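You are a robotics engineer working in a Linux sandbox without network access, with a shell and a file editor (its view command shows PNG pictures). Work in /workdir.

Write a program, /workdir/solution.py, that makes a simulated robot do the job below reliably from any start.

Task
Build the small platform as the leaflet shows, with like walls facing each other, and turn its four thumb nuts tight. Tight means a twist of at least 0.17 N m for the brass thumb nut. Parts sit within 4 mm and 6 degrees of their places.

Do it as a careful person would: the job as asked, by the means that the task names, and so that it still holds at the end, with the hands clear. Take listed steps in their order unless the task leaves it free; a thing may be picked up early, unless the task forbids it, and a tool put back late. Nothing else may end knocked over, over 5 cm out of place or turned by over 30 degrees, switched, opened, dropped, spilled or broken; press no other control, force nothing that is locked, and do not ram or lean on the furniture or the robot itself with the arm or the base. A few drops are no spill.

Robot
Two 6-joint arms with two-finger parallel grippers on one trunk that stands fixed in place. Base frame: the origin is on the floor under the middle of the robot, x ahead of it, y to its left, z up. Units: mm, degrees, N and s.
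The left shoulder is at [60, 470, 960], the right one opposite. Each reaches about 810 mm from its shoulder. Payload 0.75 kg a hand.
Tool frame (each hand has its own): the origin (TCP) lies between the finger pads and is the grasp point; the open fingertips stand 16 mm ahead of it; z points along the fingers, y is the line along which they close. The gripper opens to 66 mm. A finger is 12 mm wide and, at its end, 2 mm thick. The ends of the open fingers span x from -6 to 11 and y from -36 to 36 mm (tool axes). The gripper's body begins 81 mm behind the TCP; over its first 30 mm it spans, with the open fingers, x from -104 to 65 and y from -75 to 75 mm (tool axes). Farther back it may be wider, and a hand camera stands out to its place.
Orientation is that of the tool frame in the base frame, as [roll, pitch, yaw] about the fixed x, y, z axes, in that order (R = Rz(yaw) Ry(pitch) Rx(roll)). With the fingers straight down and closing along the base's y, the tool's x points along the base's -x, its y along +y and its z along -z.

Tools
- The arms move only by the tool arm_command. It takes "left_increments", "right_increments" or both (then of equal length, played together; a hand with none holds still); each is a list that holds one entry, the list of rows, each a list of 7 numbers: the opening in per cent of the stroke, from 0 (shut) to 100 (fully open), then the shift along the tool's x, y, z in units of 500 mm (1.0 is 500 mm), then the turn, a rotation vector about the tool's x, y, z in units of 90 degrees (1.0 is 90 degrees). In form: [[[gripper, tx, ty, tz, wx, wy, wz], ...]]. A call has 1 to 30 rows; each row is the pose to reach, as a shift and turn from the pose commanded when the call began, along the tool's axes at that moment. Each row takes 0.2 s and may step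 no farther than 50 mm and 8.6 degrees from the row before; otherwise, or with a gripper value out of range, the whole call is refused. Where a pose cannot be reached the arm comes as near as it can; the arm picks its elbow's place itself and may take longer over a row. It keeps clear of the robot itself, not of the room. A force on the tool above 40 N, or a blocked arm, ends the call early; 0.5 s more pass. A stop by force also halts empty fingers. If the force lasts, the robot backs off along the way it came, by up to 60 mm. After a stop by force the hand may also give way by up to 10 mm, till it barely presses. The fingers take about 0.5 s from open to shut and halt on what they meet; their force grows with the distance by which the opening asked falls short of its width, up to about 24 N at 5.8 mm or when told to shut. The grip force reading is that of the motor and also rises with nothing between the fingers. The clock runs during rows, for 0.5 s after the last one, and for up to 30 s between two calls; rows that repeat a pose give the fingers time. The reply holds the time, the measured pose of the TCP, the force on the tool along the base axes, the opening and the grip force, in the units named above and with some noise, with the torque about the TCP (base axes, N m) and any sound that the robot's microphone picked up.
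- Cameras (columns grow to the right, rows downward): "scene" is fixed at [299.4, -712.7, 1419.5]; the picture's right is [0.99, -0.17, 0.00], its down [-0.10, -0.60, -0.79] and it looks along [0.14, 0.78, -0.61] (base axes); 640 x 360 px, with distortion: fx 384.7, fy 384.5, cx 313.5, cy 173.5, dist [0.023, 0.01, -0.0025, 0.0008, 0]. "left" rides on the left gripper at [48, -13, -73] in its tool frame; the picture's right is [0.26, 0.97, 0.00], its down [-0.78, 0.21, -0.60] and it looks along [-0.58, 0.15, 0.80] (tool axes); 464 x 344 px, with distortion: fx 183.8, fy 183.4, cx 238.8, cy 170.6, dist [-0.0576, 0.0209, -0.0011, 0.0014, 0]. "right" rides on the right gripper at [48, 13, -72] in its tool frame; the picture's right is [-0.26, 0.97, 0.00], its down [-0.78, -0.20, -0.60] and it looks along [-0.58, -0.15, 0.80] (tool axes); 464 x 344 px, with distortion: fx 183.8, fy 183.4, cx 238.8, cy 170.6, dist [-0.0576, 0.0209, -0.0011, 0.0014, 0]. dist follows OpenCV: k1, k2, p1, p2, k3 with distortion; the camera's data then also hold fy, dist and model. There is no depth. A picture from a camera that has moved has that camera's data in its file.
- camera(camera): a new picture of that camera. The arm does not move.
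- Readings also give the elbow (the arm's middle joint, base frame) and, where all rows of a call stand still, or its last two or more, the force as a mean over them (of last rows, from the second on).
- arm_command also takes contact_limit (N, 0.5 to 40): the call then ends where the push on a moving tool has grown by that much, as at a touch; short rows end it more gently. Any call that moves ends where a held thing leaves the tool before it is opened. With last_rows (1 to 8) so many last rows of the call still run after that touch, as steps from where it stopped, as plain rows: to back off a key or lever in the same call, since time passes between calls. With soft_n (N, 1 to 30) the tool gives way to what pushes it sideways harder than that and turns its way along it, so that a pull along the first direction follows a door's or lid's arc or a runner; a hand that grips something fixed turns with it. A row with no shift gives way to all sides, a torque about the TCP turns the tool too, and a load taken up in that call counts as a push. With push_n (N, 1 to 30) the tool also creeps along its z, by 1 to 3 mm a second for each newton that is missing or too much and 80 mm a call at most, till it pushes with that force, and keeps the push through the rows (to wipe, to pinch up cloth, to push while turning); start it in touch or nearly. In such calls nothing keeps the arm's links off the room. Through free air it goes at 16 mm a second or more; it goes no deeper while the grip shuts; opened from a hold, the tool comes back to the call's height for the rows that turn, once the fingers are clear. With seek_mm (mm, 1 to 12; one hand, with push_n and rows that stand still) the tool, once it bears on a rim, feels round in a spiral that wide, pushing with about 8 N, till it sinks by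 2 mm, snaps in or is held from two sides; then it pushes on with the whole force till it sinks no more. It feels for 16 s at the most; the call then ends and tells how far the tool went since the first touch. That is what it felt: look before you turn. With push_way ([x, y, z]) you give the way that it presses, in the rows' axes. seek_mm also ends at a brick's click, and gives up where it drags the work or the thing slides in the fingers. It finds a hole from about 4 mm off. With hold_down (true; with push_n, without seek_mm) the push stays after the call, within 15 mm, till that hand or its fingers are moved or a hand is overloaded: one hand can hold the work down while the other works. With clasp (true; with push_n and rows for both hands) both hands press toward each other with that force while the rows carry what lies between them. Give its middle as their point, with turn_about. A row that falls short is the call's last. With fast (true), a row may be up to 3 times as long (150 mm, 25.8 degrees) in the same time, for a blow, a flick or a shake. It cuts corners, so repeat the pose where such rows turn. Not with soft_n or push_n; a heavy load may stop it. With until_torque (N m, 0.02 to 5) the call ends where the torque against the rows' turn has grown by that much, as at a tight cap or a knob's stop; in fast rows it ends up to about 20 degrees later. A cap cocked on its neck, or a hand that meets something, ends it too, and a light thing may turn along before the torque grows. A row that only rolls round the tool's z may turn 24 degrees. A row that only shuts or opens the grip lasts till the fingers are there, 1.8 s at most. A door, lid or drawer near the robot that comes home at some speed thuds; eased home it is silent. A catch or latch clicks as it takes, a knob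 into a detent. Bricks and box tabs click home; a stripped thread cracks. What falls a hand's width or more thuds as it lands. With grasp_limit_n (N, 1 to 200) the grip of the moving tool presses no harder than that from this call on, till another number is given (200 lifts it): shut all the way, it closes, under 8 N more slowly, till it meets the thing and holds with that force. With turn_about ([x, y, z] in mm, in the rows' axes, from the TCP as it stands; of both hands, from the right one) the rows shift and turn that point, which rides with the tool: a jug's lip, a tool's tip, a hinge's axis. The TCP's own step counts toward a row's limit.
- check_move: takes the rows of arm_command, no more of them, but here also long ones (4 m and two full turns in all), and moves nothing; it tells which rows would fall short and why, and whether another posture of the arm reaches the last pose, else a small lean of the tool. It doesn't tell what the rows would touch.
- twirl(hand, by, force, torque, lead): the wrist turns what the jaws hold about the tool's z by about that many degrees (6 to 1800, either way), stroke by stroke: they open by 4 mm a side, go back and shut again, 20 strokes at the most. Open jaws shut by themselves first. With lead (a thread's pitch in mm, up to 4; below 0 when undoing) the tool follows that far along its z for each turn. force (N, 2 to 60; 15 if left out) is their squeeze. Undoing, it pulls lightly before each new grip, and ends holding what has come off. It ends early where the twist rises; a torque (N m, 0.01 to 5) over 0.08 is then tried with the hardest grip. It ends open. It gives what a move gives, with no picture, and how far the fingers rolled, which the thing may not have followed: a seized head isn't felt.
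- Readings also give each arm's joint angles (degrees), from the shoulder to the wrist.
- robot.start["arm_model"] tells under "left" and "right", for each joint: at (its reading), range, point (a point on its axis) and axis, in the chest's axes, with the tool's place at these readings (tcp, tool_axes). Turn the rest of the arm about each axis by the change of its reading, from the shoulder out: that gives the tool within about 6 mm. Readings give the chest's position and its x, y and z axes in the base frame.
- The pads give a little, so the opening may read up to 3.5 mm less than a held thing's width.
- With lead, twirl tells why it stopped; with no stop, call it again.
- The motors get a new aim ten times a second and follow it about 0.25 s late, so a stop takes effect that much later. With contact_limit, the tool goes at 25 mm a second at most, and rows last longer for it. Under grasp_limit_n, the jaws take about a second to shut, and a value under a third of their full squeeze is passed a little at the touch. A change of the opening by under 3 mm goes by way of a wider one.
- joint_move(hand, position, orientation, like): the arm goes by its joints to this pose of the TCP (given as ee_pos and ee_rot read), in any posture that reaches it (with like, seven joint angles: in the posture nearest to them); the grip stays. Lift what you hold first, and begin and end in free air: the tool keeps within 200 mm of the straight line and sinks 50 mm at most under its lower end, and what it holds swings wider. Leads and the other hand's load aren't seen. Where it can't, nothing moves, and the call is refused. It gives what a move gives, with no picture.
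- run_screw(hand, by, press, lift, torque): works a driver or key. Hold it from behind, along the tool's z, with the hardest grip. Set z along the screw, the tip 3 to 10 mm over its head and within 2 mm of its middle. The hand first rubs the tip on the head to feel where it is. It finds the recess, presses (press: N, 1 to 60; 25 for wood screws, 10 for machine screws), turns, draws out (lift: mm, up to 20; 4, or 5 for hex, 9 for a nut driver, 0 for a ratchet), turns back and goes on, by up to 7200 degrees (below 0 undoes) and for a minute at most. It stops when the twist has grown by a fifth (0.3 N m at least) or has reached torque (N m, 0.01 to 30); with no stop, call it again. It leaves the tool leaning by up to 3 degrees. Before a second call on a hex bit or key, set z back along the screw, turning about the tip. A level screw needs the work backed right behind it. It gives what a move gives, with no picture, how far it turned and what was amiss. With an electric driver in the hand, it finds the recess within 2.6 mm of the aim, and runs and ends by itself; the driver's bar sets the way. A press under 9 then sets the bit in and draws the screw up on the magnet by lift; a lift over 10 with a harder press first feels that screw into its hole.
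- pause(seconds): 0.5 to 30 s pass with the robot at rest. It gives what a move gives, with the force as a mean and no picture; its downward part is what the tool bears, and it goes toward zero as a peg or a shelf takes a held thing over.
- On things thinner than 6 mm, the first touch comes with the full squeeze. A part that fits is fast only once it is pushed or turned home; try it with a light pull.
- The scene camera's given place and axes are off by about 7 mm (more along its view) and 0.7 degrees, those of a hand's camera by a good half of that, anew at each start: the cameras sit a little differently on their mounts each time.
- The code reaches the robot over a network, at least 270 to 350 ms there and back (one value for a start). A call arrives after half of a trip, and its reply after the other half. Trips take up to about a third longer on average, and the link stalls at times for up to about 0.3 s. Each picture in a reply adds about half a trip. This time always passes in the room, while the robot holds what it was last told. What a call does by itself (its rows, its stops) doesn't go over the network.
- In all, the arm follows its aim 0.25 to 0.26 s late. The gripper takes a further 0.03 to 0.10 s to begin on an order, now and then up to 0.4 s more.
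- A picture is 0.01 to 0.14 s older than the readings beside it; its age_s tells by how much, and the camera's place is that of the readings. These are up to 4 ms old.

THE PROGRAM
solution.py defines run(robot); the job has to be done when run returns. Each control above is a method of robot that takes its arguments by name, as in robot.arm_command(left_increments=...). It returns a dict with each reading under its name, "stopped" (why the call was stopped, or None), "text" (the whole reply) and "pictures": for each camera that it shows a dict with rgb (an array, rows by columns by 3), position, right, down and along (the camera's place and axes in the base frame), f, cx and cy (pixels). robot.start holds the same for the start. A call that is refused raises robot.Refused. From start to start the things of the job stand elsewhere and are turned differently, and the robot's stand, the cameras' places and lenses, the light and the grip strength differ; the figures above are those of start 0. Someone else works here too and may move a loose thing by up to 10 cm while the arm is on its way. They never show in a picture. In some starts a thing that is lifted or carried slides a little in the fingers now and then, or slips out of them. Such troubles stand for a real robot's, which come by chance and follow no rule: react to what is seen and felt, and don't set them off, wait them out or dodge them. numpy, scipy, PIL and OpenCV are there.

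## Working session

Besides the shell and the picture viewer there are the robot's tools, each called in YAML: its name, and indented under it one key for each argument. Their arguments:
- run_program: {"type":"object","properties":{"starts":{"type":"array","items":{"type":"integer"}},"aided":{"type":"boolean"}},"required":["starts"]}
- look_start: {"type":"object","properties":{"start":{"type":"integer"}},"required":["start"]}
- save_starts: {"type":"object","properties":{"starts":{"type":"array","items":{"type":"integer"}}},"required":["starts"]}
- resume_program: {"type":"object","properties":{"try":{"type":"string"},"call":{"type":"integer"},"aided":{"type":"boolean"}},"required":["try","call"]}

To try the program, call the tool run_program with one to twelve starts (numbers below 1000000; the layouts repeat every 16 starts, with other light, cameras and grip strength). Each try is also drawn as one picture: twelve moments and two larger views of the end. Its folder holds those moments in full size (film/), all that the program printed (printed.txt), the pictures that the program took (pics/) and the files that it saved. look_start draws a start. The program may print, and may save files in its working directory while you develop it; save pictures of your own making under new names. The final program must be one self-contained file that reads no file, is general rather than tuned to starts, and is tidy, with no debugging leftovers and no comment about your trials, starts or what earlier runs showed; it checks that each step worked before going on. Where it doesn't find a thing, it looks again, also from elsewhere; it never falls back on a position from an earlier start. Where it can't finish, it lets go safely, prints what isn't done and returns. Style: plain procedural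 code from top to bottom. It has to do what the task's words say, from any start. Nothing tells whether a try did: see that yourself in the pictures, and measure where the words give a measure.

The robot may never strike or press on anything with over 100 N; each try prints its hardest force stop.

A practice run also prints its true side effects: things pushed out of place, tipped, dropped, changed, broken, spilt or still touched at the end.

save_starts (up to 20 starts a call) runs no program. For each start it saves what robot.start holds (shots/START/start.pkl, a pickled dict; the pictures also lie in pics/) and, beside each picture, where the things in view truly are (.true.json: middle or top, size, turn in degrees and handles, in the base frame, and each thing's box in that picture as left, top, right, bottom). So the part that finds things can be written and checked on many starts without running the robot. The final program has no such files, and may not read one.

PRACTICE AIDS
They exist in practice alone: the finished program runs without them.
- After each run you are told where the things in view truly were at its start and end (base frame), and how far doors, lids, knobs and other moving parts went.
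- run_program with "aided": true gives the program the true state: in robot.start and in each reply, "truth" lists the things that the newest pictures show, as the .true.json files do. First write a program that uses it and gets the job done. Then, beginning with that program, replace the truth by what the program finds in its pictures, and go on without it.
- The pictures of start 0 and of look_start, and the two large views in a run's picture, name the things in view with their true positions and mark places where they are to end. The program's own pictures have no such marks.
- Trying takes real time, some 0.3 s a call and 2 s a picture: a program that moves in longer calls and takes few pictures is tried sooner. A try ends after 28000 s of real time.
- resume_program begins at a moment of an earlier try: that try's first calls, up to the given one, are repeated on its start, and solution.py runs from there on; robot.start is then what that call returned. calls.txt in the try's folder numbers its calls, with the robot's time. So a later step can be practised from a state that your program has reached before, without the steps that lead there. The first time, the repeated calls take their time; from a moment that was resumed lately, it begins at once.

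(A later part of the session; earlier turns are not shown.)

```bash
cd /workdir; ls; ls dev; ls tries 2>/dev/null | tail -20; wc -l src/*
```

```text
dev
final_a.py
pics
runs
shots
solution.py
src
src_029
src_032
src_033
src_035
src_037
src_045
src_ctx2
src_ctx5
src_ctx6
src_ctx7
start0
v
a1.py
a2.py
a3.py
a4.py
a5.py
b1.py
b2.py
b3.py
b4.py
b5.py
blob.py
build.sh
c1.py
c2.py
c3.py
c4.py
d1.py
d2.py
d3.py
d4.py
d5.py
d6.py
dbg.py
dry.sh
e1.py
e2.py
ed.py
edges.pkl
edit1.py
edit2.py
edit3.py
edit4.py
edit5.py
f1.py
f2.py
f3.py
f4.py
final.py
g1.py
g2.py
g3.py
g4.py
g5.py
g6.py
g7.py
g8.py
h1.py
h10.py
h11.py
h12.py
h13.py
h14.py
h15.py
h16.py
h17.py
h18.py
h2.py
h3.py
h4.py
h5.py
h6.py
h7.py
h8.py
h9.py
holds.pkl
i1.py
i2.py
i3.py
i4.py
i5.py
j1.py
j2.py
kin.py
lg.sh
lib.py
mont.py
mounts.pkl
nuts.sh
plan.py
resume.sh
tile.py
vis0.py
x1.py
x2.py
x20.py
x21.py
x22.py
x23.py
x3.py
x30.py
x31.py
x32.py
x33.py
x33a.py
x34.py
x35.py
x36.py
x37.py
x4.py
x5.py
x6.py
x7.py
x8.py
xa.py
xlib.py
xs.py
   175 src/p1_geometry.py
   144 src/p2_motion.py
   352 src/p3_vision.py
   214 src/p4_finding.py
   373 src/p5_room.py
   282 src/p6_handling.py
   137 src/p7_seating.py
   321 src/p8_plan.py
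   256 src/p9_job.py
  2254 total
```

```bash
cd /workdir; ls runs | tail -12; cat dev/final.py; cat dev/lg.sh
```

```text
042_start1
043_start1
044_start5
045_start49
046_start16
046_start18
046_start19
046_start21
046_start24
046_start27
046_start29
046_start31
import re,glob,ast,os
os.chdir('/workdir')
src=''.join(open(f).read().strip('\n')+'\n\n\n' for f in sorted(glob.glob('src/p[0-9]*.py')))
out=[l for l in src.split('\n') if not re.match(r'^\s*((for|if) .*: )?(log|snap|checkpoint|trace)\b',l)]
s='\n'.join(out).rstrip('\n')+'\n'
a='''def run(robot):
    work(robot, {"arms": [], "things": [], "surveyed": False})


def work(robot, world):
    setbacks = []
'''
assert a in s
s=s.replace(a,'''def run(robot):
    world, setbacks = {"arms": [], "things": [], "surveyed": False}, []
''')
open('solution.py','w').write(s)
tree=ast.parse(s)
names=[n.id for n in ast.walk(tree) if isinstance(n,ast.Name) and isinstance(n.ctx,ast.Load)]
defs=[n.name for n in tree.body if isinstance(n,(ast.FunctionDef,ast.ClassDef))]+[t.id for n in tree.body if isinstance(n,ast.Assign) for x in n.targets for t in ast.walk(x) if isinstance(t,ast.Name)]+[(x.asname or x.name) for n in tree.body if isinstance(n,(ast.Import,ast.ImportFrom)) for x in n.names]
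print('unused globals',[d for d in defs if d not in names])
import builtins
for f in tree.body:
    if isinstance(f,ast.FunctionDef):
        st={n.id for n in ast.walk(f) if isinstance(n,ast.Name) and isinstance(n.ctx,ast.Store)}|{a.arg for a in ast.walk(f) if isinstance(a,ast.arg)}|{n.name for n in ast.walk(f) if isinstance(n,ast.FunctionDef) and n is not f}
        ld={n.id for n in ast.walk(f) if isinstance(n,ast.Name) and isinstance(n.ctx,ast.Load)}
        if st-ld-{'_'}: print('unused in',f.name,st-ld-{'_'})
        und=ld-st-set(defs)-set(dir(builtins))
        if und: print('UNDEFINED in',f.name,und)
        if st&set(defs): print('shadows in',f.name,st&set(defs))
for k,l in enumerate(s.split('\n')):
    if len(l)>120: print(k+1,len(l),l)
print(len(s.split('\n')),'lines')
#!/bin/sh
# lg.sh run from to
awk -v a=$2 -v b=$3 '{n=substr($1,2)+0} n>=a && n<=b' /workdir/runs/$1/log.txt | grep -v -E "CHECKPOINT|nudge|awkward${4:+|$4}" | sed 's/np.float64//g; s/  */ /g; s/\[ /[/g; s/ \]/]/g; s/ [0-9]*s\]/]/' | cut -c1-170
```

```bash
cd /workdir; cat src/p1_geometry.py src/p2_motion.py
```

```text
"""Builds the small platform: posts, white walls, black walls, top plate, thumb nuts.

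The hand cameras find every part by fitting a model of its edges, and the same fits calibrate the
arms. The loose base is drawn to where the hands can work on it. Units: mm, radians, N.
"""
from contextlib import suppress
from itertools import product

import cv2
import numpy as np
from scipy.ndimage import median_filter, minimum_filter1d
from scipy.optimize import least_squares, linear_sum_assignment
from scipy.spatial.transform import Rotation
from scipy.stats import theilslopes

DEG = np.pi / 180
X, Y, Z = np.eye(3)

# ---------------------------------------------------------------- the kit

TABLE = 740.0
ROD_AT, ROD_TOP = 67.5, 129.0
BASE_TOP, POCKET_FLOOR = 14.0, 10.0
POST_TOP = POCKET_FLOOR + 100.0
PLATE_TOP = POST_TOP + 6.0
THREAD_TOP = PLATE_TOP + 6.0
CORNERS = np.array([[1, 1, 0], [-1, 1, 0], [-1, -1, 0], [1, -1, 0]], float)
# Half length, half width and height. A thing's origin is the middle of its underside.
SIZE = {"base": (90, 90, BASE_TOP), "post": (12.5, 12.5, 100), "panel": (60, 2.5, 95), "plate": (80, 80, 6),
        "nut": (12, 12, 16), "rack": (50, 85, 30), "rest": (60, 60, 16), "rod": (3, 3, ROD_TOP),
        "platform": (86, 86, PLATE_TOP), "fingers": (0, 0, 0)}

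# ---------------------------------------------------------------- the arms

SHOULDER = {"left": np.array([60.0, 470, 960]), "right": np.array([60.0, -470, 960])}
UPPER_ARM, FOREARM, HAND, ELBOW_BEND = 305.85, 300.0, 199.75, 11.23 * DEG
WRIST_REACH = 601.0
JOINT_LOW = np.array([-120, -60, 20, -100, 8, -166]) * DEG
JOINT_HIGH = np.array([120, 69.5, 165, 100, 118, 166]) * DEG
FINGERTIP, STROKE = 16.0, 66.2
STAND_FRONT, STAND_TOP, COLUMN_RADIUS = 170.0, 832.0, 80.0


class Trouble(Exception):
    """A step did not work out."""


# ---------------------------------------------------------------- poses

def turn(axis, angle):
    """Rotation matrix about a unit axis."""
    k = np.array([[0, -axis[2], axis[1]], [axis[2], 0, -axis[0]], [-axis[1], axis[0], 0]])
    return np.eye(3) + np.sin(angle) * k + (1 - np.cos(angle)) * k @ k


def unit(v):
    return v / (np.linalg.norm(v, axis=-1, keepdims=True) + 1e-12)


def from_rotvec(v):
    return turn(unit(v), np.linalg.norm(v))


def to_rotvec(R):
    return Rotation.from_matrix(R[:3, :3]).as_rotvec()


def pose(R, p):
    T = np.eye(4)
    T[:3, :3], T[:3, 3] = R, p
    return T


def flat(x, y, yaw=0.0, z=TABLE):
    return pose(turn(Z, yaw), [x, y, z])


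def inverse(T):
    return pose(T[:3, :3].T, -T[:3, 3] @ T[:3, :3])


def apply(T, points):
    return np.asarray(points) @ T[:3, :3].T + T[:3, 3]


def shifted(T, by):
    return pose(T[:3, :3], T[:3, 3] + by)


def twisted(T, twist, pivot=(0, 0, 0)):
    """T shifted by twist[:3] and turned by twist[3:] about a point given in its own frame."""
    R, point = from_rotvec(twist[3:]), apply(T, pivot)
    return pose(R, point + twist[:3] - R @ point) @ T


def yaw_of(T):
    return np.arctan2(T[1, 0], T[0, 0])


def lean_of(T):
    """Angle between a frame's z axis and the plumb line."""
    return np.arccos(min(1.0, abs(T[2, 2])))


def wrap(angle, period=2 * np.pi):
    return (angle + period / 2) % period - period / 2


# ---------------------------------------------------------------- kinematics

def forward(shoulder, q):
    waist = turn(Z, q[0])
    elbow = shoulder + waist @ turn(Y, q[1] + ELBOW_BEND) @ Z * UPPER_ARM
    forearm = waist @ turn(Y, q[1] + q[2])
    R = forearm @ turn(Z, q[3]) @ turn(Y, q[4]) @ turn(Z, q[5])
    return pose(R, elbow + forearm[:, 2] * FOREARM + R[:, 2] * HAND)


def backward(shoulder, T):
    """Joint angles for a tool pose; out of reach, those of the stretched arm."""
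    wrist = T[:3, 3] - T[:3, 2] * HAND - shoulder
    waist = np.arctan2(wrist[1], wrist[0])
    elbow = np.arccos(np.clip((wrist @ wrist - UPPER_ARM ** 2 - FOREARM ** 2) / (2 * UPPER_ARM * FOREARM), -1, 1))
    upper = (np.arctan2(np.hypot(wrist[0], wrist[1]), wrist[2])
             - np.arctan2(FOREARM * np.sin(elbow), UPPER_ARM + FOREARM * np.cos(elbow)))
    M = (turn(Z, waist) @ turn(Y, upper + elbow)).T @ T[:3, :3]
    return np.array([waist, upper - ELBOW_BEND, elbow + ELBOW_BEND, np.arctan2(M[1, 2], M[0, 2]),
                     np.arccos(np.clip(M[2, 2], -1, 1)), np.arctan2(M[2, 1], -M[2, 0])])


def tool_at(arm, q=None):
    """Where the tool truly is at these joint readings, or at the present ones."""
    return pose(arm["tilt"], arm["shoulder"]) @ forward(Z * 0, (arm["q"] if q is None else q) + arm["offsets"])


def joints_for(arm, T):
    """The joint readings at which the tool truly is at T."""
    return backward(Z * 0, inverse(pose(arm["tilt"], arm["shoulder"])) @ T) - arm["offsets"]


def reachable(arm, T):
    q = joints_for(arm, T)
    return bool(np.all((q > JOINT_LOW) & (q < JOINT_HIGH)))


def stretch(arm, T):
    """How far the wrist is from the shoulder."""
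    return np.linalg.norm(apply(T, -Z * HAND) - arm["shoulder"])


def pointing(heading, tilt=0.0, roll=0.0):
    """Tool axes with the fingers down, swung out by tilt towards heading; the camera is on the near side."""
    return turn(Z, heading) @ turn(Y, np.pi - tilt) @ turn(Z, roll)


def heading_to(arm, point):
    return np.arctan2(point[1] - arm["shoulder"][1], point[0] - arm["shoulder"][0])


def hand_on(arm, point, pad, roll=0.0):
    """The most upright tool pose that brings a point of the pads to a point in the room."""
    for tilt in range(60):
        R = pointing(heading_to(arm, point), tilt * DEG, roll)
        if stretch(arm, pose(R, point - R @ pad)) < WRIST_REACH:
            break
    return pose(R, point - R @ pad)


def around_shoulder(arm, inward, radius, z, tilt=0.0, roll=0.0):
    """A tool pose given by its bearing from the shoulder, counted towards the other arm."""
    heading = inward * arm["side"]
    place = arm["shoulder"] * [1, 1, 0] + turn(Z, heading) @ X * radius + Z * z
    return pose(pointing(heading, tilt, roll), place)


# ---------------------------------------------------------------- moving a soft arm

# How far each joint's aim must lead before friction lets the joint follow.
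FRICTION = np.array([0.25, 0.58, 0.4, 0.15, 0.15, 0.3]) * DEG
SHAKEN_FRICTION = FRICTION * [1, 0.6, 0.5, 1, 1, 1]
FIRM_TOUCH = 14.0


def new_arm(robot, name):
    side = 1 if name == "right" else -1
    axes = np.array([[-0.256 * side, 0.967, 0], [-0.7755, -0.2052 * side, -0.597], [-0.577, -0.1527 * side, 0.802]])
    arm = {"robot": robot, "name": name, "side": side, "shoulder": SHOULDER[name].copy(), "offsets": np.zeros(6),
           "mount": pose(Rotation.from_matrix(axes.T).as_matrix(), [48, 13 * side, -72]),
           "tilt": np.eye(3), "opening": STROKE, "held": None, "grip": None, "aim": None, "barred": []}
    order(arm, "pause", seconds=0.5)
    relax(arm)
    return arm


def order(arm, control, **arguments):
    """Calls one of the robot's controls and notes the readings; tells why the call was stopped, if it was."""
    try:
        reply = getattr(arm["robot"], control)(**arguments)
    except arm["robot"].Refused as refusal:
        raise Trouble(f"the robot refused: {refusal}") from refusal
    take_readings(arm, reply)
    return reply["stopped"]


def take_readings(arm, reply):
    """Notes a reply's readings; the finer position reading polishes the joint angles."""
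    name, side = arm["name"], arm["side"]
    q = np.delete(reply[name + "_joint angles"], 2) * [side, 1, 1, side, 1, side] * DEG
    place = forward(SHOULDER[name], q)[:3, 3]
    J = np.array([forward(SHOULDER[name], q + step)[:3, 3] - place for step in np.eye(6) * 0.01 * DEG]).T * 100
    arm["q"] = q + np.linalg.solve(J.T @ J + np.eye(6), J.T @ (reply[name + "_ee_pos"] - place)) * DEG
    arm["gap"] = reply[name + "_finger_gap"]
    arm["force"] = np.array(reply[name + "_wrist_force"])
    arm["torque"] = np.array(reply[name + "_ft_torque"])
    if arm["held"]:
        arm["held"]["T"] = tool_at(arm) @ arm["grip"]


def aim_for(arm, q):
    """The aim under which the joints, sagging but without friction, would rest at q."""
    fore = np.sin(q[1] + q[2])
    outward = forward(arm["shoulder"], q)[:3, 2] @ turn(Z, q[0])[:, 0]
    sag = np.array([0, 0.9 * np.sin(q[1] + ELBOW_BEND) + 0.65 * fore, 0.58 * fore + 0.35 * outward, 0, 0, 0]) * DEG
    return q - sag


def relax(arm):
    """Aims the arm at where it is, which also makes its aim known again after a call that set its own."""
    arm["aim"] = aim_for(arm, arm["q"])
    T = forward(SHOULDER[arm["name"]], arm["aim"])
    like = np.insert(arm["aim"] * [arm["side"], 1, 1, arm["side"], 1, arm["side"]] / DEG, 2, 0)
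    angles = Rotation.from_matrix(T[:3, :3]).as_euler("xyz", degrees=True)
    order(arm, "joint_move", hand=arm["name"], position=T[:3, 3].tolist(), orientation=angles.tolist(),
          like=like.tolist())


def send(arm, aims, gently=False):
    """Plays joint aims, one a row. A gentle move ends quietly at a firm touch."""
    shoulder, percent = SHOULDER[arm["name"]], float(np.clip(100 * arm["opening"] / STROKE, 0, 100))
    for first in range(0, len(aims), 30):
        chunk, back = aims[first:first + 30], inverse(forward(shoulder, arm["aim"]))
        steps = [back @ forward(shoulder, aim) for aim in chunk]
        rows = [[percent] + (step[:3, 3] / 500).tolist() + (to_rotvec(step) / (90 * DEG)).tolist() for step in steps]
        limit = {"contact_limit": FIRM_TOUCH} if gently else {}
        stop = order(arm, "arm_command", **{arm["name"] + "_increments": [rows]}, **limit)
        arm["aim"] = chunk[-1]
        if stop:
            relax(arm)
            if gently:
                return
            raise Trouble(f"the {arm['name']} arm was stopped: {stop}")


def follow(arm, path, gently=False, friction=FRICTION):
    """Leads the joints along a path of readings, each aim ahead by the friction of the joints that move."""
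    path, lead, aims = np.array([arm["q"]] + list(path)), np.zeros(6), []
    for before, q in zip(path, path[1:]):
        lead = np.clip(lead + (q - before) / (0.1 * DEG), -1, 1)
        aims.append(aim_for(arm, q) + friction * lead)
    send(arm, in_short_rows(arm, aims) + aims[-1:], gently)


def in_short_rows(arm, aims):
    """The aims, with more put in between wherever a step is longer than a row may be."""
    rows = [arm["aim"]]
    for aim in aims:
        last = rows[-1]
        step = inverse(forward(arm["shoulder"], last)) @ forward(arm["shoulder"], aim)
        count = 1 + int(max(np.linalg.norm(step[:3, 3]) / 47, np.linalg.norm(to_rotvec(step)) / (8.3 * DEG)))
        rows += list(np.linspace(last, aim, count + 1)[1:])
    return rows[1:]


def line(arm, start, end, pace):
    """Joint path for a straight tool path, pace mm a row."""
    shift, rotvec = end[:3, 3] - start[:3, 3], to_rotvec(end[:3, :3] @ start[:3, :3].T)
    count = 1 + int(max(np.linalg.norm(shift) / pace, np.linalg.norm(rotvec) / (6 * DEG)))
    return [joints_for(arm, twisted(start, np.r_[shift, rotvec] * k / count)) for k in range(1, count + 1)]


def arc(arm, start, end):
    """Joint path straight between two postures, easing into its end."""
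    probes = [tool_at(arm, q) for q in np.linspace(start, end, 9)]
    steps = [inverse(a) @ b for a, b in zip(probes, probes[1:])]
    count = 1 + int(8 * max(max(np.linalg.norm(s[:3, 3]) / 40, np.linalg.norm(to_rotvec(s)) / (7.5 * DEG))
                            for s in steps))
    return [start + (end - start) * k / count for k in list(range(1, count)) + [count - 0.3, count]]


def move(arm, T, pace=15.0):
    follow(arm, line(arm, tool_at(arm), T, pace))


def lower(arm, T):
    follow(arm, line(arm, tool_at(arm), T, 4), gently=True)


def circle_to(arm, T, point, radius, turns):
    """Goes slowly to T while waist and wrist swing a point that rides with the tool round in small circles."""
    start, end, swinging = arm["q"], joints_for(arm, T), np.eye(6)[[0, 4]] * DEG
    reach = [(apply(tool_at(arm, end + step), point) - apply(T, point))[:2] for step in swinging]
    path = []
    for phase in np.linspace(0, 1, 7 * turns + 1)[1:]:
        swing = turn(Z, 2 * np.pi * turns * phase)[:2, 0] * radius * min(1, 2 * turns * min(phase, 1 - phase))
        path.append(start + (end - start) * phase + swing @ np.linalg.inv(reach) @ swinging)
    follow(arm, path, gently=True, friction=SHAKEN_FRICTION)


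def roll_by(arm, angle):
    """Turns the last joint alone."""
    steps = np.linspace(0, angle, 2 + int(abs(angle) / (23 * DEG)))[1:]
    send(arm, [arm["aim"] + np.eye(6)[5] * step for step in steps])


def open_to(arm, gap):
    arm["opening"] = gap
    send(arm, in_short_rows(arm, [aim_for(arm, arm["q"])] * 2))
```

```bash
cd /workdir; cat src/p4_finding.py; cat src/p9_job.py
```

```text
# ---------------------------------------------------------------- finding things

CELL = 4.0
GRID = np.stack(np.meshgrid(np.arange(150, 900, CELL), np.arange(-660, 660, CELL), TABLE, indexing="ij"), -1)[:, :, 0]


def seen_from_above(shots, cue, heights):
    """A map over the table of how much what stands at these heights shows a cue: a colour, or edges that run
    in a direction."""
    total, weight = 0, 0.02 if isinstance(cue, str) else 2 * len(heights)
    for shot in shots:
        for height in heights:
            seen = np.float32(apply(inverse(shot["T"]), GRID + Z * height))
            pixels = to_pixels(shot, seen)
            nearness = sample(shot["free"], pixels) * 400 ** 2 / np.sum(seen ** 2, 2)
            if isinstance(cue, str):
                total += nearness * sample(shot["colours"][cue], pixels)
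            else:
                along = to_pixels(shot, seen + np.float32(cue @ shot["T"][:3, :3])) - pixels
                total += nearness * 10 * edge_clarity(shot, pixels, along)
            weight += nearness
    return total / weight


def likely_places(plan, half_x, half_y, yaws, count):
    """Scores and poses at which a rectangle stands out best from its surroundings in a map."""
    rim = np.interp(min(half_x, half_y), [12, 16], [10, 24])
    span = int((np.hypot(half_x, half_y) + rim) / CELL)
    cells = lattice((span, span, 0), 1).reshape(2 * span + 1, -1, 3) * CELL
    scores = []
    for yaw in yaws:
        outside = np.max(abs(cells @ turn(Z, yaw))[..., :2] - [half_x, half_y], 2)
        inner, outer = outside < 0, (outside > 2) & (outside < rim)
        scores.append(cv2.filter2D(plan, -1, inner / inner.sum() - outer / outer.sum()))
    best, places = np.max(scores, 0), []
    for _ in range(count):
        cell = np.unravel_index(np.argmax(best), best.shape)
        places.append((best[cell], flat(*GRID[cell][:2], yaws[np.argmax([score[cell] for score in scores])])))
        best[np.linalg.norm(GRID - GRID[cell], axis=2) < min(half_x, half_y) + 12] = -2
    return places


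def likely_stripes(shots, half_x, half_y, height, count):
    """Scores and poses at which a rectangle at this height is fullest of edges along its length."""
    places = []
    for yaw in np.arange(0, 180, 15) * DEG:
        places += likely_places(seen_from_above(shots, turn(Z, yaw) @ X, [height]), half_x, half_y, [yaw], count)
    return sorted(places, key=lambda place: -place[0])[:count]


def resting_poses(kind, T):
    """The ways in which a nut or a post may rest at a place, upright first."""
    return [T, T @ upside_down(kind)] + [T @ flat(0, 0, yaw * DEG, 0) @ on_its_side(kind) for yaw in range(0, 360, 30)]


def panel_poses(slot):
    """The ways in which a panel may come to rest at a slot of the rack: anywhere along it on its long or short edge,
    tipped over the rack's end, or on the rim, where it stands or leans on the next panel."""
    poses = []
    for x in range(-100, 101, 20):
        end = np.clip(x, -SIZE["rack"][0], SIZE["rack"][0])
        for posture, half in ((np.eye(4), 60), (on_its_side("panel"), 47.5)):
            pitch = np.sign(x - end) * 8 / (abs(x - end) + half)
            poses.append(pose(turn(Y, pitch), X * end) @ shifted(posture, X * (x - end)))
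        if x == end:
            poses += [pose(turn(X, lean * DEG), [x, 0, z]) for lean, z in ((0, 22), (29, 19), (-29, 19))]
    return [slot @ T for T in poses]


def plate_poses(shots):
    """The poses that the plate would have, however it lies, if a picture's largest red patch were the whole of it."""
    poses = []
    for shot in shots:
        patches = cv2.findContours(np.uint8(shot["colours"]["red"] > 0), cv2.RETR_EXTERNAL, cv2.CHAIN_APPROX_SIMPLE)[0]
        hulls = [cv2.convexHull(patch) for patch in patches if cv2.contourArea(patch) > 800]
        hull = max(hulls, key=cv2.contourArea, default=[])
        if len(hull) < 4:
            continue
        lens = np.vstack([np.c_[np.diag(shot["focal"]), shot["centre"]], Z])
        corners = np.float64(cv2.approxPolyN(hull, 4)).reshape(4, 2)
        solved, rotvec, middle = cv2.solvePnP(CORNERS * SIZE["plate"], corners, lens, shot["dist"])
        T = shot["T"] @ pose(from_rotvec(rotvec.ravel()), middle.ravel())
        if solved and -15 < T[2, 3] - TABLE < ROD_TOP + 20:
            T = T @ pose(turn(X, np.pi * (T[2, 2] < 0)), Z * 0)
            poses += [T @ flat(0, 0, yaw * DEG, -SIZE["plate"][2]) for yaw in (0, 90)]
    return poses


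def hints(shots, kind):
    """Where things of a kind may stand or lie, likeliest first: poses to try, and how far off in mm and degrees
    these may be."""
    if kind == "plate":
        for _, T in likely_places(seen_from_above(shots, "red", [20]), 80, 80, np.arange(0, 90, 3) * DEG, 1):
            yield [T @ flat(0, 0, yaw * DEG, z) for yaw in (0, 90) for z in (SIZE["rest"][2], 0)], 12, 3
    elif kind == "rack":
        for _, T in likely_stripes(shots, 60, 63, 103, 4):
            yield [T], 48, 12
    elif kind == "post":
        for _, T in likely_places(seen_from_above(shots, Z, [15, 40, 65, 90]), 16, 16, [0], 20):
            yield [T], 14, 45
        for _, T in likely_stripes(shots, 50, 16, 25, 40):
            yield [T @ on_its_side(kind)], 14, 12
    else:
        for _, T in likely_places(seen_from_above(shots, "brass", [12]), 11, 11, [0], 12):
            yield resting_poses(kind, T), 6, 15


def refine(shots, thing, spread, widths, others):
    """Fits a thing's pose, free by spread along and about the room's axes; returns its edges' share of support."""
    start, free = thing["T"], np.flatnonzero(spread)

    def place(x):
        thing["T"] = twisted(start, np.eye(6)[:, free] @ x, Z * thing["size"][2] / 2)

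    return share(fit([(shot, thing) for shot in shots], place, np.array(spread)[free], widths, others))


def best_shots(shots, thing, others, count):
    """The pictures that show the most of a thing, and the largest."""
    worth = [len(seen_edges(shot, thing, others)[0]) / np.linalg.norm(shot["T"][:3, 3] - middle_of(thing))
             for shot in shots]
    return [shots[k] for k in np.argsort(worth)[::-1][:count] if worth[k] > 0]


def pin_down(shots, thing, reach, yaw_range, others):
    """Seeks a resting thing near its present pose; returns its edges' share of support."""
    others = [other for other in others if other is not thing]
    shots = best_shots(shots, thing, others, 5)
    if not shots:
        return 0.0
    yaw_step = 2.5 / np.linalg.norm((apply(thing["T"], box_corners(thing)) - middle_of(thing))[:, :2], axis=1).max()
    shifts = lattice((reach, reach, 0), 1.5 if reach < 50 else 3)
    search(shots, thing, lattice((0, 0, yaw_range), yaw_step), shifts, others)
    return refine(shots, thing, [3, 3, 0, 0, 0, yaw_step * (yaw_range > 0)], (1.5, 1.0, 0.7), others)


# ---------------------------------------------------------------- calibration

def calibrate_mount(arm, shots):
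    """Finds the camera's place on the hand from where it sees the fingers."""
    shifts = []
    for shot in shots:
        tool = shot["fingers"]["T"]
        search([shot], shot["fingers"], [Z * 0], lattice((16, 16, 16), 2) @ tool[:3, :3].T, [])
        shifts.append((inverse(tool) @ shot["fingers"]["T"])[:3, 3])
    mount = shifted(arm["mount"], -np.median(shifts, 0))

    def place(twist):
        arm["mount"] = twisted(mount, twist, inverse(mount)[:3, 3])
        for each in shots:
            place_shot(each)

    tally = fit([(shot, shot["fingers"]) for shot in shots], place, np.repeat([5, DEG], 3), (4, 3, 2, 1.2, 0.8), [])
    for shot in shots:
        mask_fingers(shot)
    return share(tally)


def all_unknowns(arms, shots, things):
    """The place function and the spread for a fit of the arms' errors together with things on the table."""
    arm_spread = np.r_[np.array([1.5, 0.5, 0.5, 4, 4, 4, 0.5, 0.5]) * DEG, 6, 6, 3, 1, 1, 1, np.full(3, 0.5 * DEG)]
    before, poses = [dict(arm) for arm in arms], [thing["T"] for thing in things]

    def place(x):
        of_arms, of_things = np.split(x, [len(arm_spread) * len(arms)])
        for arm, old, v in zip(arms, before, of_arms.reshape(len(arms), -1)):
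            arm.update(offsets=old["offsets"] + v[:6], tilt=from_rotvec(np.r_[v[6:8], 0]) @ old["tilt"],
                       shoulder=old["shoulder"] + v[8:11], mount=twisted(old["mount"], v[11:]))
        for thing, T, v in zip(things, poses, of_things.reshape(-1, 3)):
            thing["T"] = twisted(T, np.r_[v[:2], 0, 0, 0, v[2]])
        for shot in shots:
            place_shot(shot)

    return place, np.r_[np.tile(arm_spread, len(arms)), np.tile([30, 30, 10 * DEG], len(things))]


def base_sightings(shots):
    """The pictures that show a grey square of the base's size, each with the square's pose."""
    sightings = []
    for shot in shots:
        plan = seen_from_above([shot], "grey", [BASE_TOP - 3])
        (score, T), = likely_places(plan, 91, 91, np.arange(0, 90, 6) * DEG, 1)
        if score > 1.2:
            sightings.append((shot, T))
    return sightings


def middlemost(poses):
    return min(poses, key=lambda T: sum(np.linalg.norm(T[:3, 3] - other[:3, 3]) for other in poses))


def calibrate_roughly(arms, shots, base):
    """Sets the arms' errors so that all pictures show the grey square in one place."""
    sightings = base_sightings(shots)
    corners = CORNERS * 60 + Z * (BASE_TOP - 3)
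    marks = []
    for shot, T in sightings:
        yaw = yaw_of(base["T"]) + wrap(yaw_of(T) - yaw_of(base["T"]), 90 * DEG)
        marks.append((shot, project(shot, apply(flat(*T[:2, 3], yaw), corners))))
    place, spread = all_unknowns(arms, shots, [base])

    def misses(u):
        place(u * spread)
        return np.concatenate([u] + [(project(shot, apply(base["T"], corners)) - at).ravel() / 4 for shot, at in marks])

    place(spread * least_squares(misses, np.zeros(len(spread)), loss="soft_l1", max_nfev=15).x)


def calibrate_finely(arms, shots, things, others, widths):
    pairs = [(shot, thing) for shot in shots for thing in things if len(seen_edges(shot, thing, others)[0]) > 25]
    fingers = [(shot, shot["fingers"]) for shot in shots]
    return fit(pairs + fingers, *all_unknowns(arms, shots, things), widths, others)[:len(pairs)]



# ---------------------------------------------------------------- turning the nuts

TIGHT, WELL_TIGHT = 0.17, 0.23
ROLL_LIMIT = 158 * DEG


def roll_and_feel(arm, angle):
    """Rolls the hand clockwise, seen from above, and returns the torque against it."""
    roll_by(arm, angle)
    return -arm["torque"] @ forward(arm["shoulder"], arm["q"])[:3, 2]


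def grip_nut(arm, nut, roll, ahead):
    """Rolls the open hand back and shuts it on the nut, that far ahead of the roll axis; returns the nut's height
    over the plate."""
    roll_by(arm, roll - arm["aim"][5])
    shot = take_shot(arm)
    search([shot], nut, [Z * 0], lattice((4, 4, 1), 1), [])
    support = refine([shot], nut, [1.5, 1.5, 1.5, 0, 0, 0], (2, 1.2, 0.8), [])
    height = nut["T"][2, 3] - TABLE - PLATE_TOP
    log("  nut", round(support, 2), nut["T"][:3, 3], true_place(nut), round(lean_of(tool_at(arm)) / DEG, 1))
    if support < 0.5:
        snap(shot, [nut], [])
        raise Trouble("the nut is not where it was")
    nut["seat"] = flat(*nut["seat"][:2, 3], z=np.clip(PLATE_TOP + height, PLATE_TOP, THREAD_TOP))
    tips = np.r_[nut["T"][:2, 3], TABLE + PLATE_TOP + np.clip(height + 2, 4.5, 8)]
    nudge_to(arm, hand_on(arm, tips, [ahead, 0, FINGERTIP], roll + arm["offsets"][5]), 1.6)
    open_to(arm, 0)
    if arm["gap"] < 20:
        raise Trouble("the nut is not between the fingers")
    return height


def run_down(arm, nut, drag):
    """Spins the nut down in long strokes, the last ones by steps, until it bears on the plate."""
    for _ in range(16):
        if grip_nut(arm, nut, -ROLL_LIMIT, 1) > 2.6:
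            twist = roll_and_feel(arm, ROLL_LIMIT - arm["aim"][5]) - drag
            log("  spin", round(twist, 2), arm["gap"], arm["force"])
        else:
            twist = 0
            while twist < 0.11 and arm["aim"][5] < ROLL_LIMIT - 10 * DEG:
                twist = roll_and_feel(arm, 17 * DEG) - drag
                log("  step", round(twist, 2), arm["gap"], arm["force"])
        open_to(arm, 36)
        if twist >= 0.11:
            return
    raise Trouble("a nut does not run down")


def tighten(world, nut):
    """Runs a nut down and tightens it in short strokes, in which the fingers stay on it even when they slip."""
    arm = nearest_free_arm(world, nut["T"][:3, 3])
    over = hand_on(arm, middle_of(nut), [1, 0, 12])
    arm["opening"] = 44
    travel(world, arm, raised(arm, over, 45))
    sight_base(world, take_shot(arm))
    drag = np.mean([roll_and_feel(arm, 6 * DEG) for _ in range(8)])
    log("tighten", arm["name"], "drag", drag)
    move(arm, hand_on(arm, middle_of(nut), [1, 0, 13], tool_roll(arm)), 6)
    run_down(arm, nut, drag)
    peaks = []
    while sum(peak > WELL_TIGHT for peak in peaks) < 2 and sum(peak > 0.14 for peak in peaks) < 7 and len(peaks) < 30:
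        height = grip_nut(arm, nut, (-20 + 11 * len(peaks) % 30) * DEG, 3)
        twists = [roll_and_feel(arm, 5 * DEG) - drag for _ in range(7)]
        log("  twists", np.array(twists), arm["gap"], arm["force"])
        peaks.append(np.mean(sorted(twists)[-2:]))
        open_to(arm, 36)
    move(arm, raised(arm, tool_at(arm), 50), 10)
    if height > 2.5 or sorted(peaks)[-2] < TIGHT + 0.01:
        raise Trouble("a nut does not come tight")
    nut["seat"], nut["twist"] = flat(*nut["seat"][:2, 3], z=PLATE_TOP), sorted(peaks)[-2]
    locate_base(world, arm)


def tool_roll(arm):
    return arm["q"][5] + arm["offsets"][5]


# ---------------------------------------------------------------- the job

STEPS = [("post", None), ("panel", "white"), ("panel", "black"), ("plate", None), ("nut", None)]


def open_seats(world, kind, colour):
    """The seats that a step has yet to fill. The plate's windows line up along the white walls, so these go to the
    pair of sides that suits the plate."""
    if kind not in ("panel", "plate"):
        return free_seats(world, kind)
    places, T = wrist_places(world, "plate", SEATS["plate"]), world["base"]["T"]
    white = min(white_pairs(world), key=lambda each: awkwardness(world, [places[each]], in_plan(T[:3, 3]), yaw_of(T)))
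    if kind == "plate":
        return free_seats(world, kind, [SEATS["plate"][white]])
    pair = white if colour == "white" else 1 - white
    return free_seats(world, kind, SEATS["panel"][2 * pair:2 * pair + 2])


def advance(world):
    """Does the next piece of work: clears the base's way, draws the base, seats a part or tightens a nut."""
    steps = [(kind, colour) for kind, colour in STEPS if open_seats(world, kind, colour)]
    way, track = plan_pull(world)
    while (way or not seated(world, "panel")) and shift_one(world, hindrances(world, track), track):
        continue
    if way:
        pull(world, way, track[-1]["T"])
    elif steps:
        kind, colour = steps[0]
        parts = [part for part in loose(world, kind) if part.get("colour") == colour]
        pairs = match(world, parts, open_seats(world, kind, colour))
        log("plan", kind, [round(pair["cost"], 1) for pair in pairs])
        if pairs and pairs[0]["arm"]:
            pick(world, pairs[0]["arm"], pairs[0]["part"], pairs[0]["from"], pairs[0]["grasp"])
            seat_part(world, pairs[0]["arm"], pairs[0]["seat"])
        elif not shift_one(world, pairs):
            raise Trouble(f"no {kind} is to be had for the next step")
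    else:
        tighten(world, next(nut for nut in seated(world, "nut") if "twist" not in nut))


# ---------------------------------------------------------------- after a setback

def resting_place(world, arm):
    """Where the held part came from or, if the hand cannot set it back there, another free spot."""
    part = arm["held"]
    spots, costs = free_spots(world, part, [arm], [])
    homes = [part["home"]] * bool(lean_of(part["home"]) < 5 * DEG)
    for place in homes + [T for spot in spots[np.argsort(costs)[:12]] for T in alike(part["kind"], spot)]:
        tool = holding(arm, place, 2)
        if (reachable(arm, tool) and reachable(arm, shifted(tool, Z * 30))
                and hand_room(world, arm, tool, arm["gap"], obstacles(world, part)) > 0):
            return place
    return part["home"]


def free_hands(world):
    """Sets down what a hand still holds, if need be by touch alone, and takes both hands clear."""
    for arm in sorted(world["arms"], key=lambda each: tool_at(each)[2, 3]):
        with suppress(Trouble):
            if has_hold(arm):
                put_down(world, arm, resting_place(world, arm))
        with suppress(Trouble):
            if arm["held"] and arm["gap"] > 1.5:
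                tool = holding(arm, resting_place(world, arm))
                travel(world, arm, raised(arm, tool, 50))
                lower(arm, tool)
                let_go(arm)
        if arm["held"]:
            arm["held"]["T"], arm["held"] = arm["held"]["home"], None
        open_to(arm, arm["opening"] or arm["gap"] + 14)
        park(world, arm)


def follow_rack(world, shots, rack):
    """Seeks the rack, by its outline and the panels that are left in it."""
    panels = loose(world, "panel")
    edges = [moved_edges(panel["edges"], inverse(rack["T"]) @ panel["T"]) for panel in panels if "home" not in panel]
    group = new_thing("rack", rack["T"], edges=np.vstack([EMPTY_RACK] + edges))
    support = confirm(dict(world, things=all_but(world, rack, *panels)), shots, group, 110)
    log("rack", round(support, 2), P(inverse(rack["T"]) @ group["T"]))
    if support > FAIR_FIT:
        for thing in panels + [rack]:
            thing["T"] = group["T"] @ inverse(rack["T"]) @ thing["T"]


def nearest_slot(world, T):
    slots = [rack["T"] @ slot for rack in of_kind(world, "rack") for slot in RACK_SLOTS]
    return min(slots, key=lambda slot: abs((inverse(slot) @ T)[1, 3]))


def seek_leaning(world, shots, part, places):
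    """Seeks a part at these places, however it leans there; returns its edges' share of support."""
    others, spread, results = all_but(world, part), [3, 3, 3, 5 * DEG, 5 * DEG, 2 * DEG], []
    for T in places:
        part["T"] = T
        pin_down(shots, part, 12, 0, others)
        support = refine(best_shots(shots, part, others, 8), part, spread, (3, 2, 1.2, 0.8), others)
        results.append((support, part["T"]))
    log("leaning", part["kind"], ' '.join('%d' % (100 * result[0]) for result in results))
    support, part["T"] = clearly_best(results)
    return support


def seek_again(world, shots, part):
    """Seeks a loose part in the seat it was bound for, where it was last seen and where it was picked up; returns its
    edges' share of support."""
    places = [part["T"], part.get("home", part["T"])]
    if "bound for" in part:
        if sits_in(world, shots, part, part.pop("bound for")):
            return 1.0
        places.append(part["T"])
    if part["kind"] == "panel":
        support = seek_leaning(world, shots, part, places + panel_poses(nearest_slot(world, places[0])))
    elif part["kind"] == "plate" and not part["examined"]:
        support = seek_leaning(world, shots, part, places + plate_poses(shots))
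    else:
        support = best_pose(world, shots, part, places, 12, 12)
    log("again", part["kind"], round(support, 2), P(part["T"]), true_place(part))
    if support < FAIR_FIT:
        part["T"] = places[1]
    return support


def look_again(world):
    """Checks where everything is, and seeks what is no longer there."""
    shots = locate_base(world, nearest_free_arm(world, world["base"]["T"][:3, 3]))
    for arm in world["arms"]:
        shots += look_over(world, arm, OVERVIEW)
    for rack in of_kind(world, "rack") if loose(world, "panel") else []:
        shots += look_at(world, nearest_free_arm(world, middle_of(rack)), middle_of(rack) + Z * 40, CLOSE_VIEWS)
        follow_rack(world, shots, rack)
    finds = [(seek_again(world, shots, part), part) for kind in SEATS for part in loose(world, kind)]
    unsure = [(support, part) for support, part in finds if support < SURE_FIT and part["kind"] != "panel"]
    world["things"] = all_but(world, *[part for _, part in unsure])
    take_stock(world, shots, [find for find in unsure if find[0] > FAIR_FIT])


# ---------------------------------------------------------------- from start to end

def undone(world):
    """How many things of each sort are still to do."""
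    counts = {f"{kind}s to set": count - len(seated(world, kind))
              for kind, count in (("post", 4), ("panel", 4), ("plate", 1), ("nut", 4))}
    counts["nuts to tighten"] = 4 - sum("twist" in nut for nut in seated(world, "nut"))
    return {what: count for what, count in counts.items() if count}


def run(robot):
    work(robot, {"arms": [], "things": [], "surveyed": False})


def work(robot, world):
    setbacks = []
    while undone(world) and setbacks.count(undone(world)) < 7:
        try:
            free_hands(world)
            if not world["surveyed"]:
                survey(world, robot)
            elif setbacks:
                look_again(world)
            for part in loose(world, "plate") + loose(world, "post") + loose(world, "nut"):
                if not part.get("examined"):
                    examine(world, part)
            while undone(world):
                checkpoint(world, "go")
                advance(world)
        except Trouble as trouble:
            log("TROUBLE", trouble)
            print(f"Setback: {trouble}.")
            setbacks.append(undone(world))
    with suppress(Trouble):
        free_hands(world)
    if undone(world):
        print("Not done:", ", ".join(f"{what}: {count}" for what, count in undone(world).items()))
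    else:
        print("Done. Twist on the nuts, N m:", ", ".join(f"{nut['twist']:.2f}" for nut in seated(world, "nut")))
```

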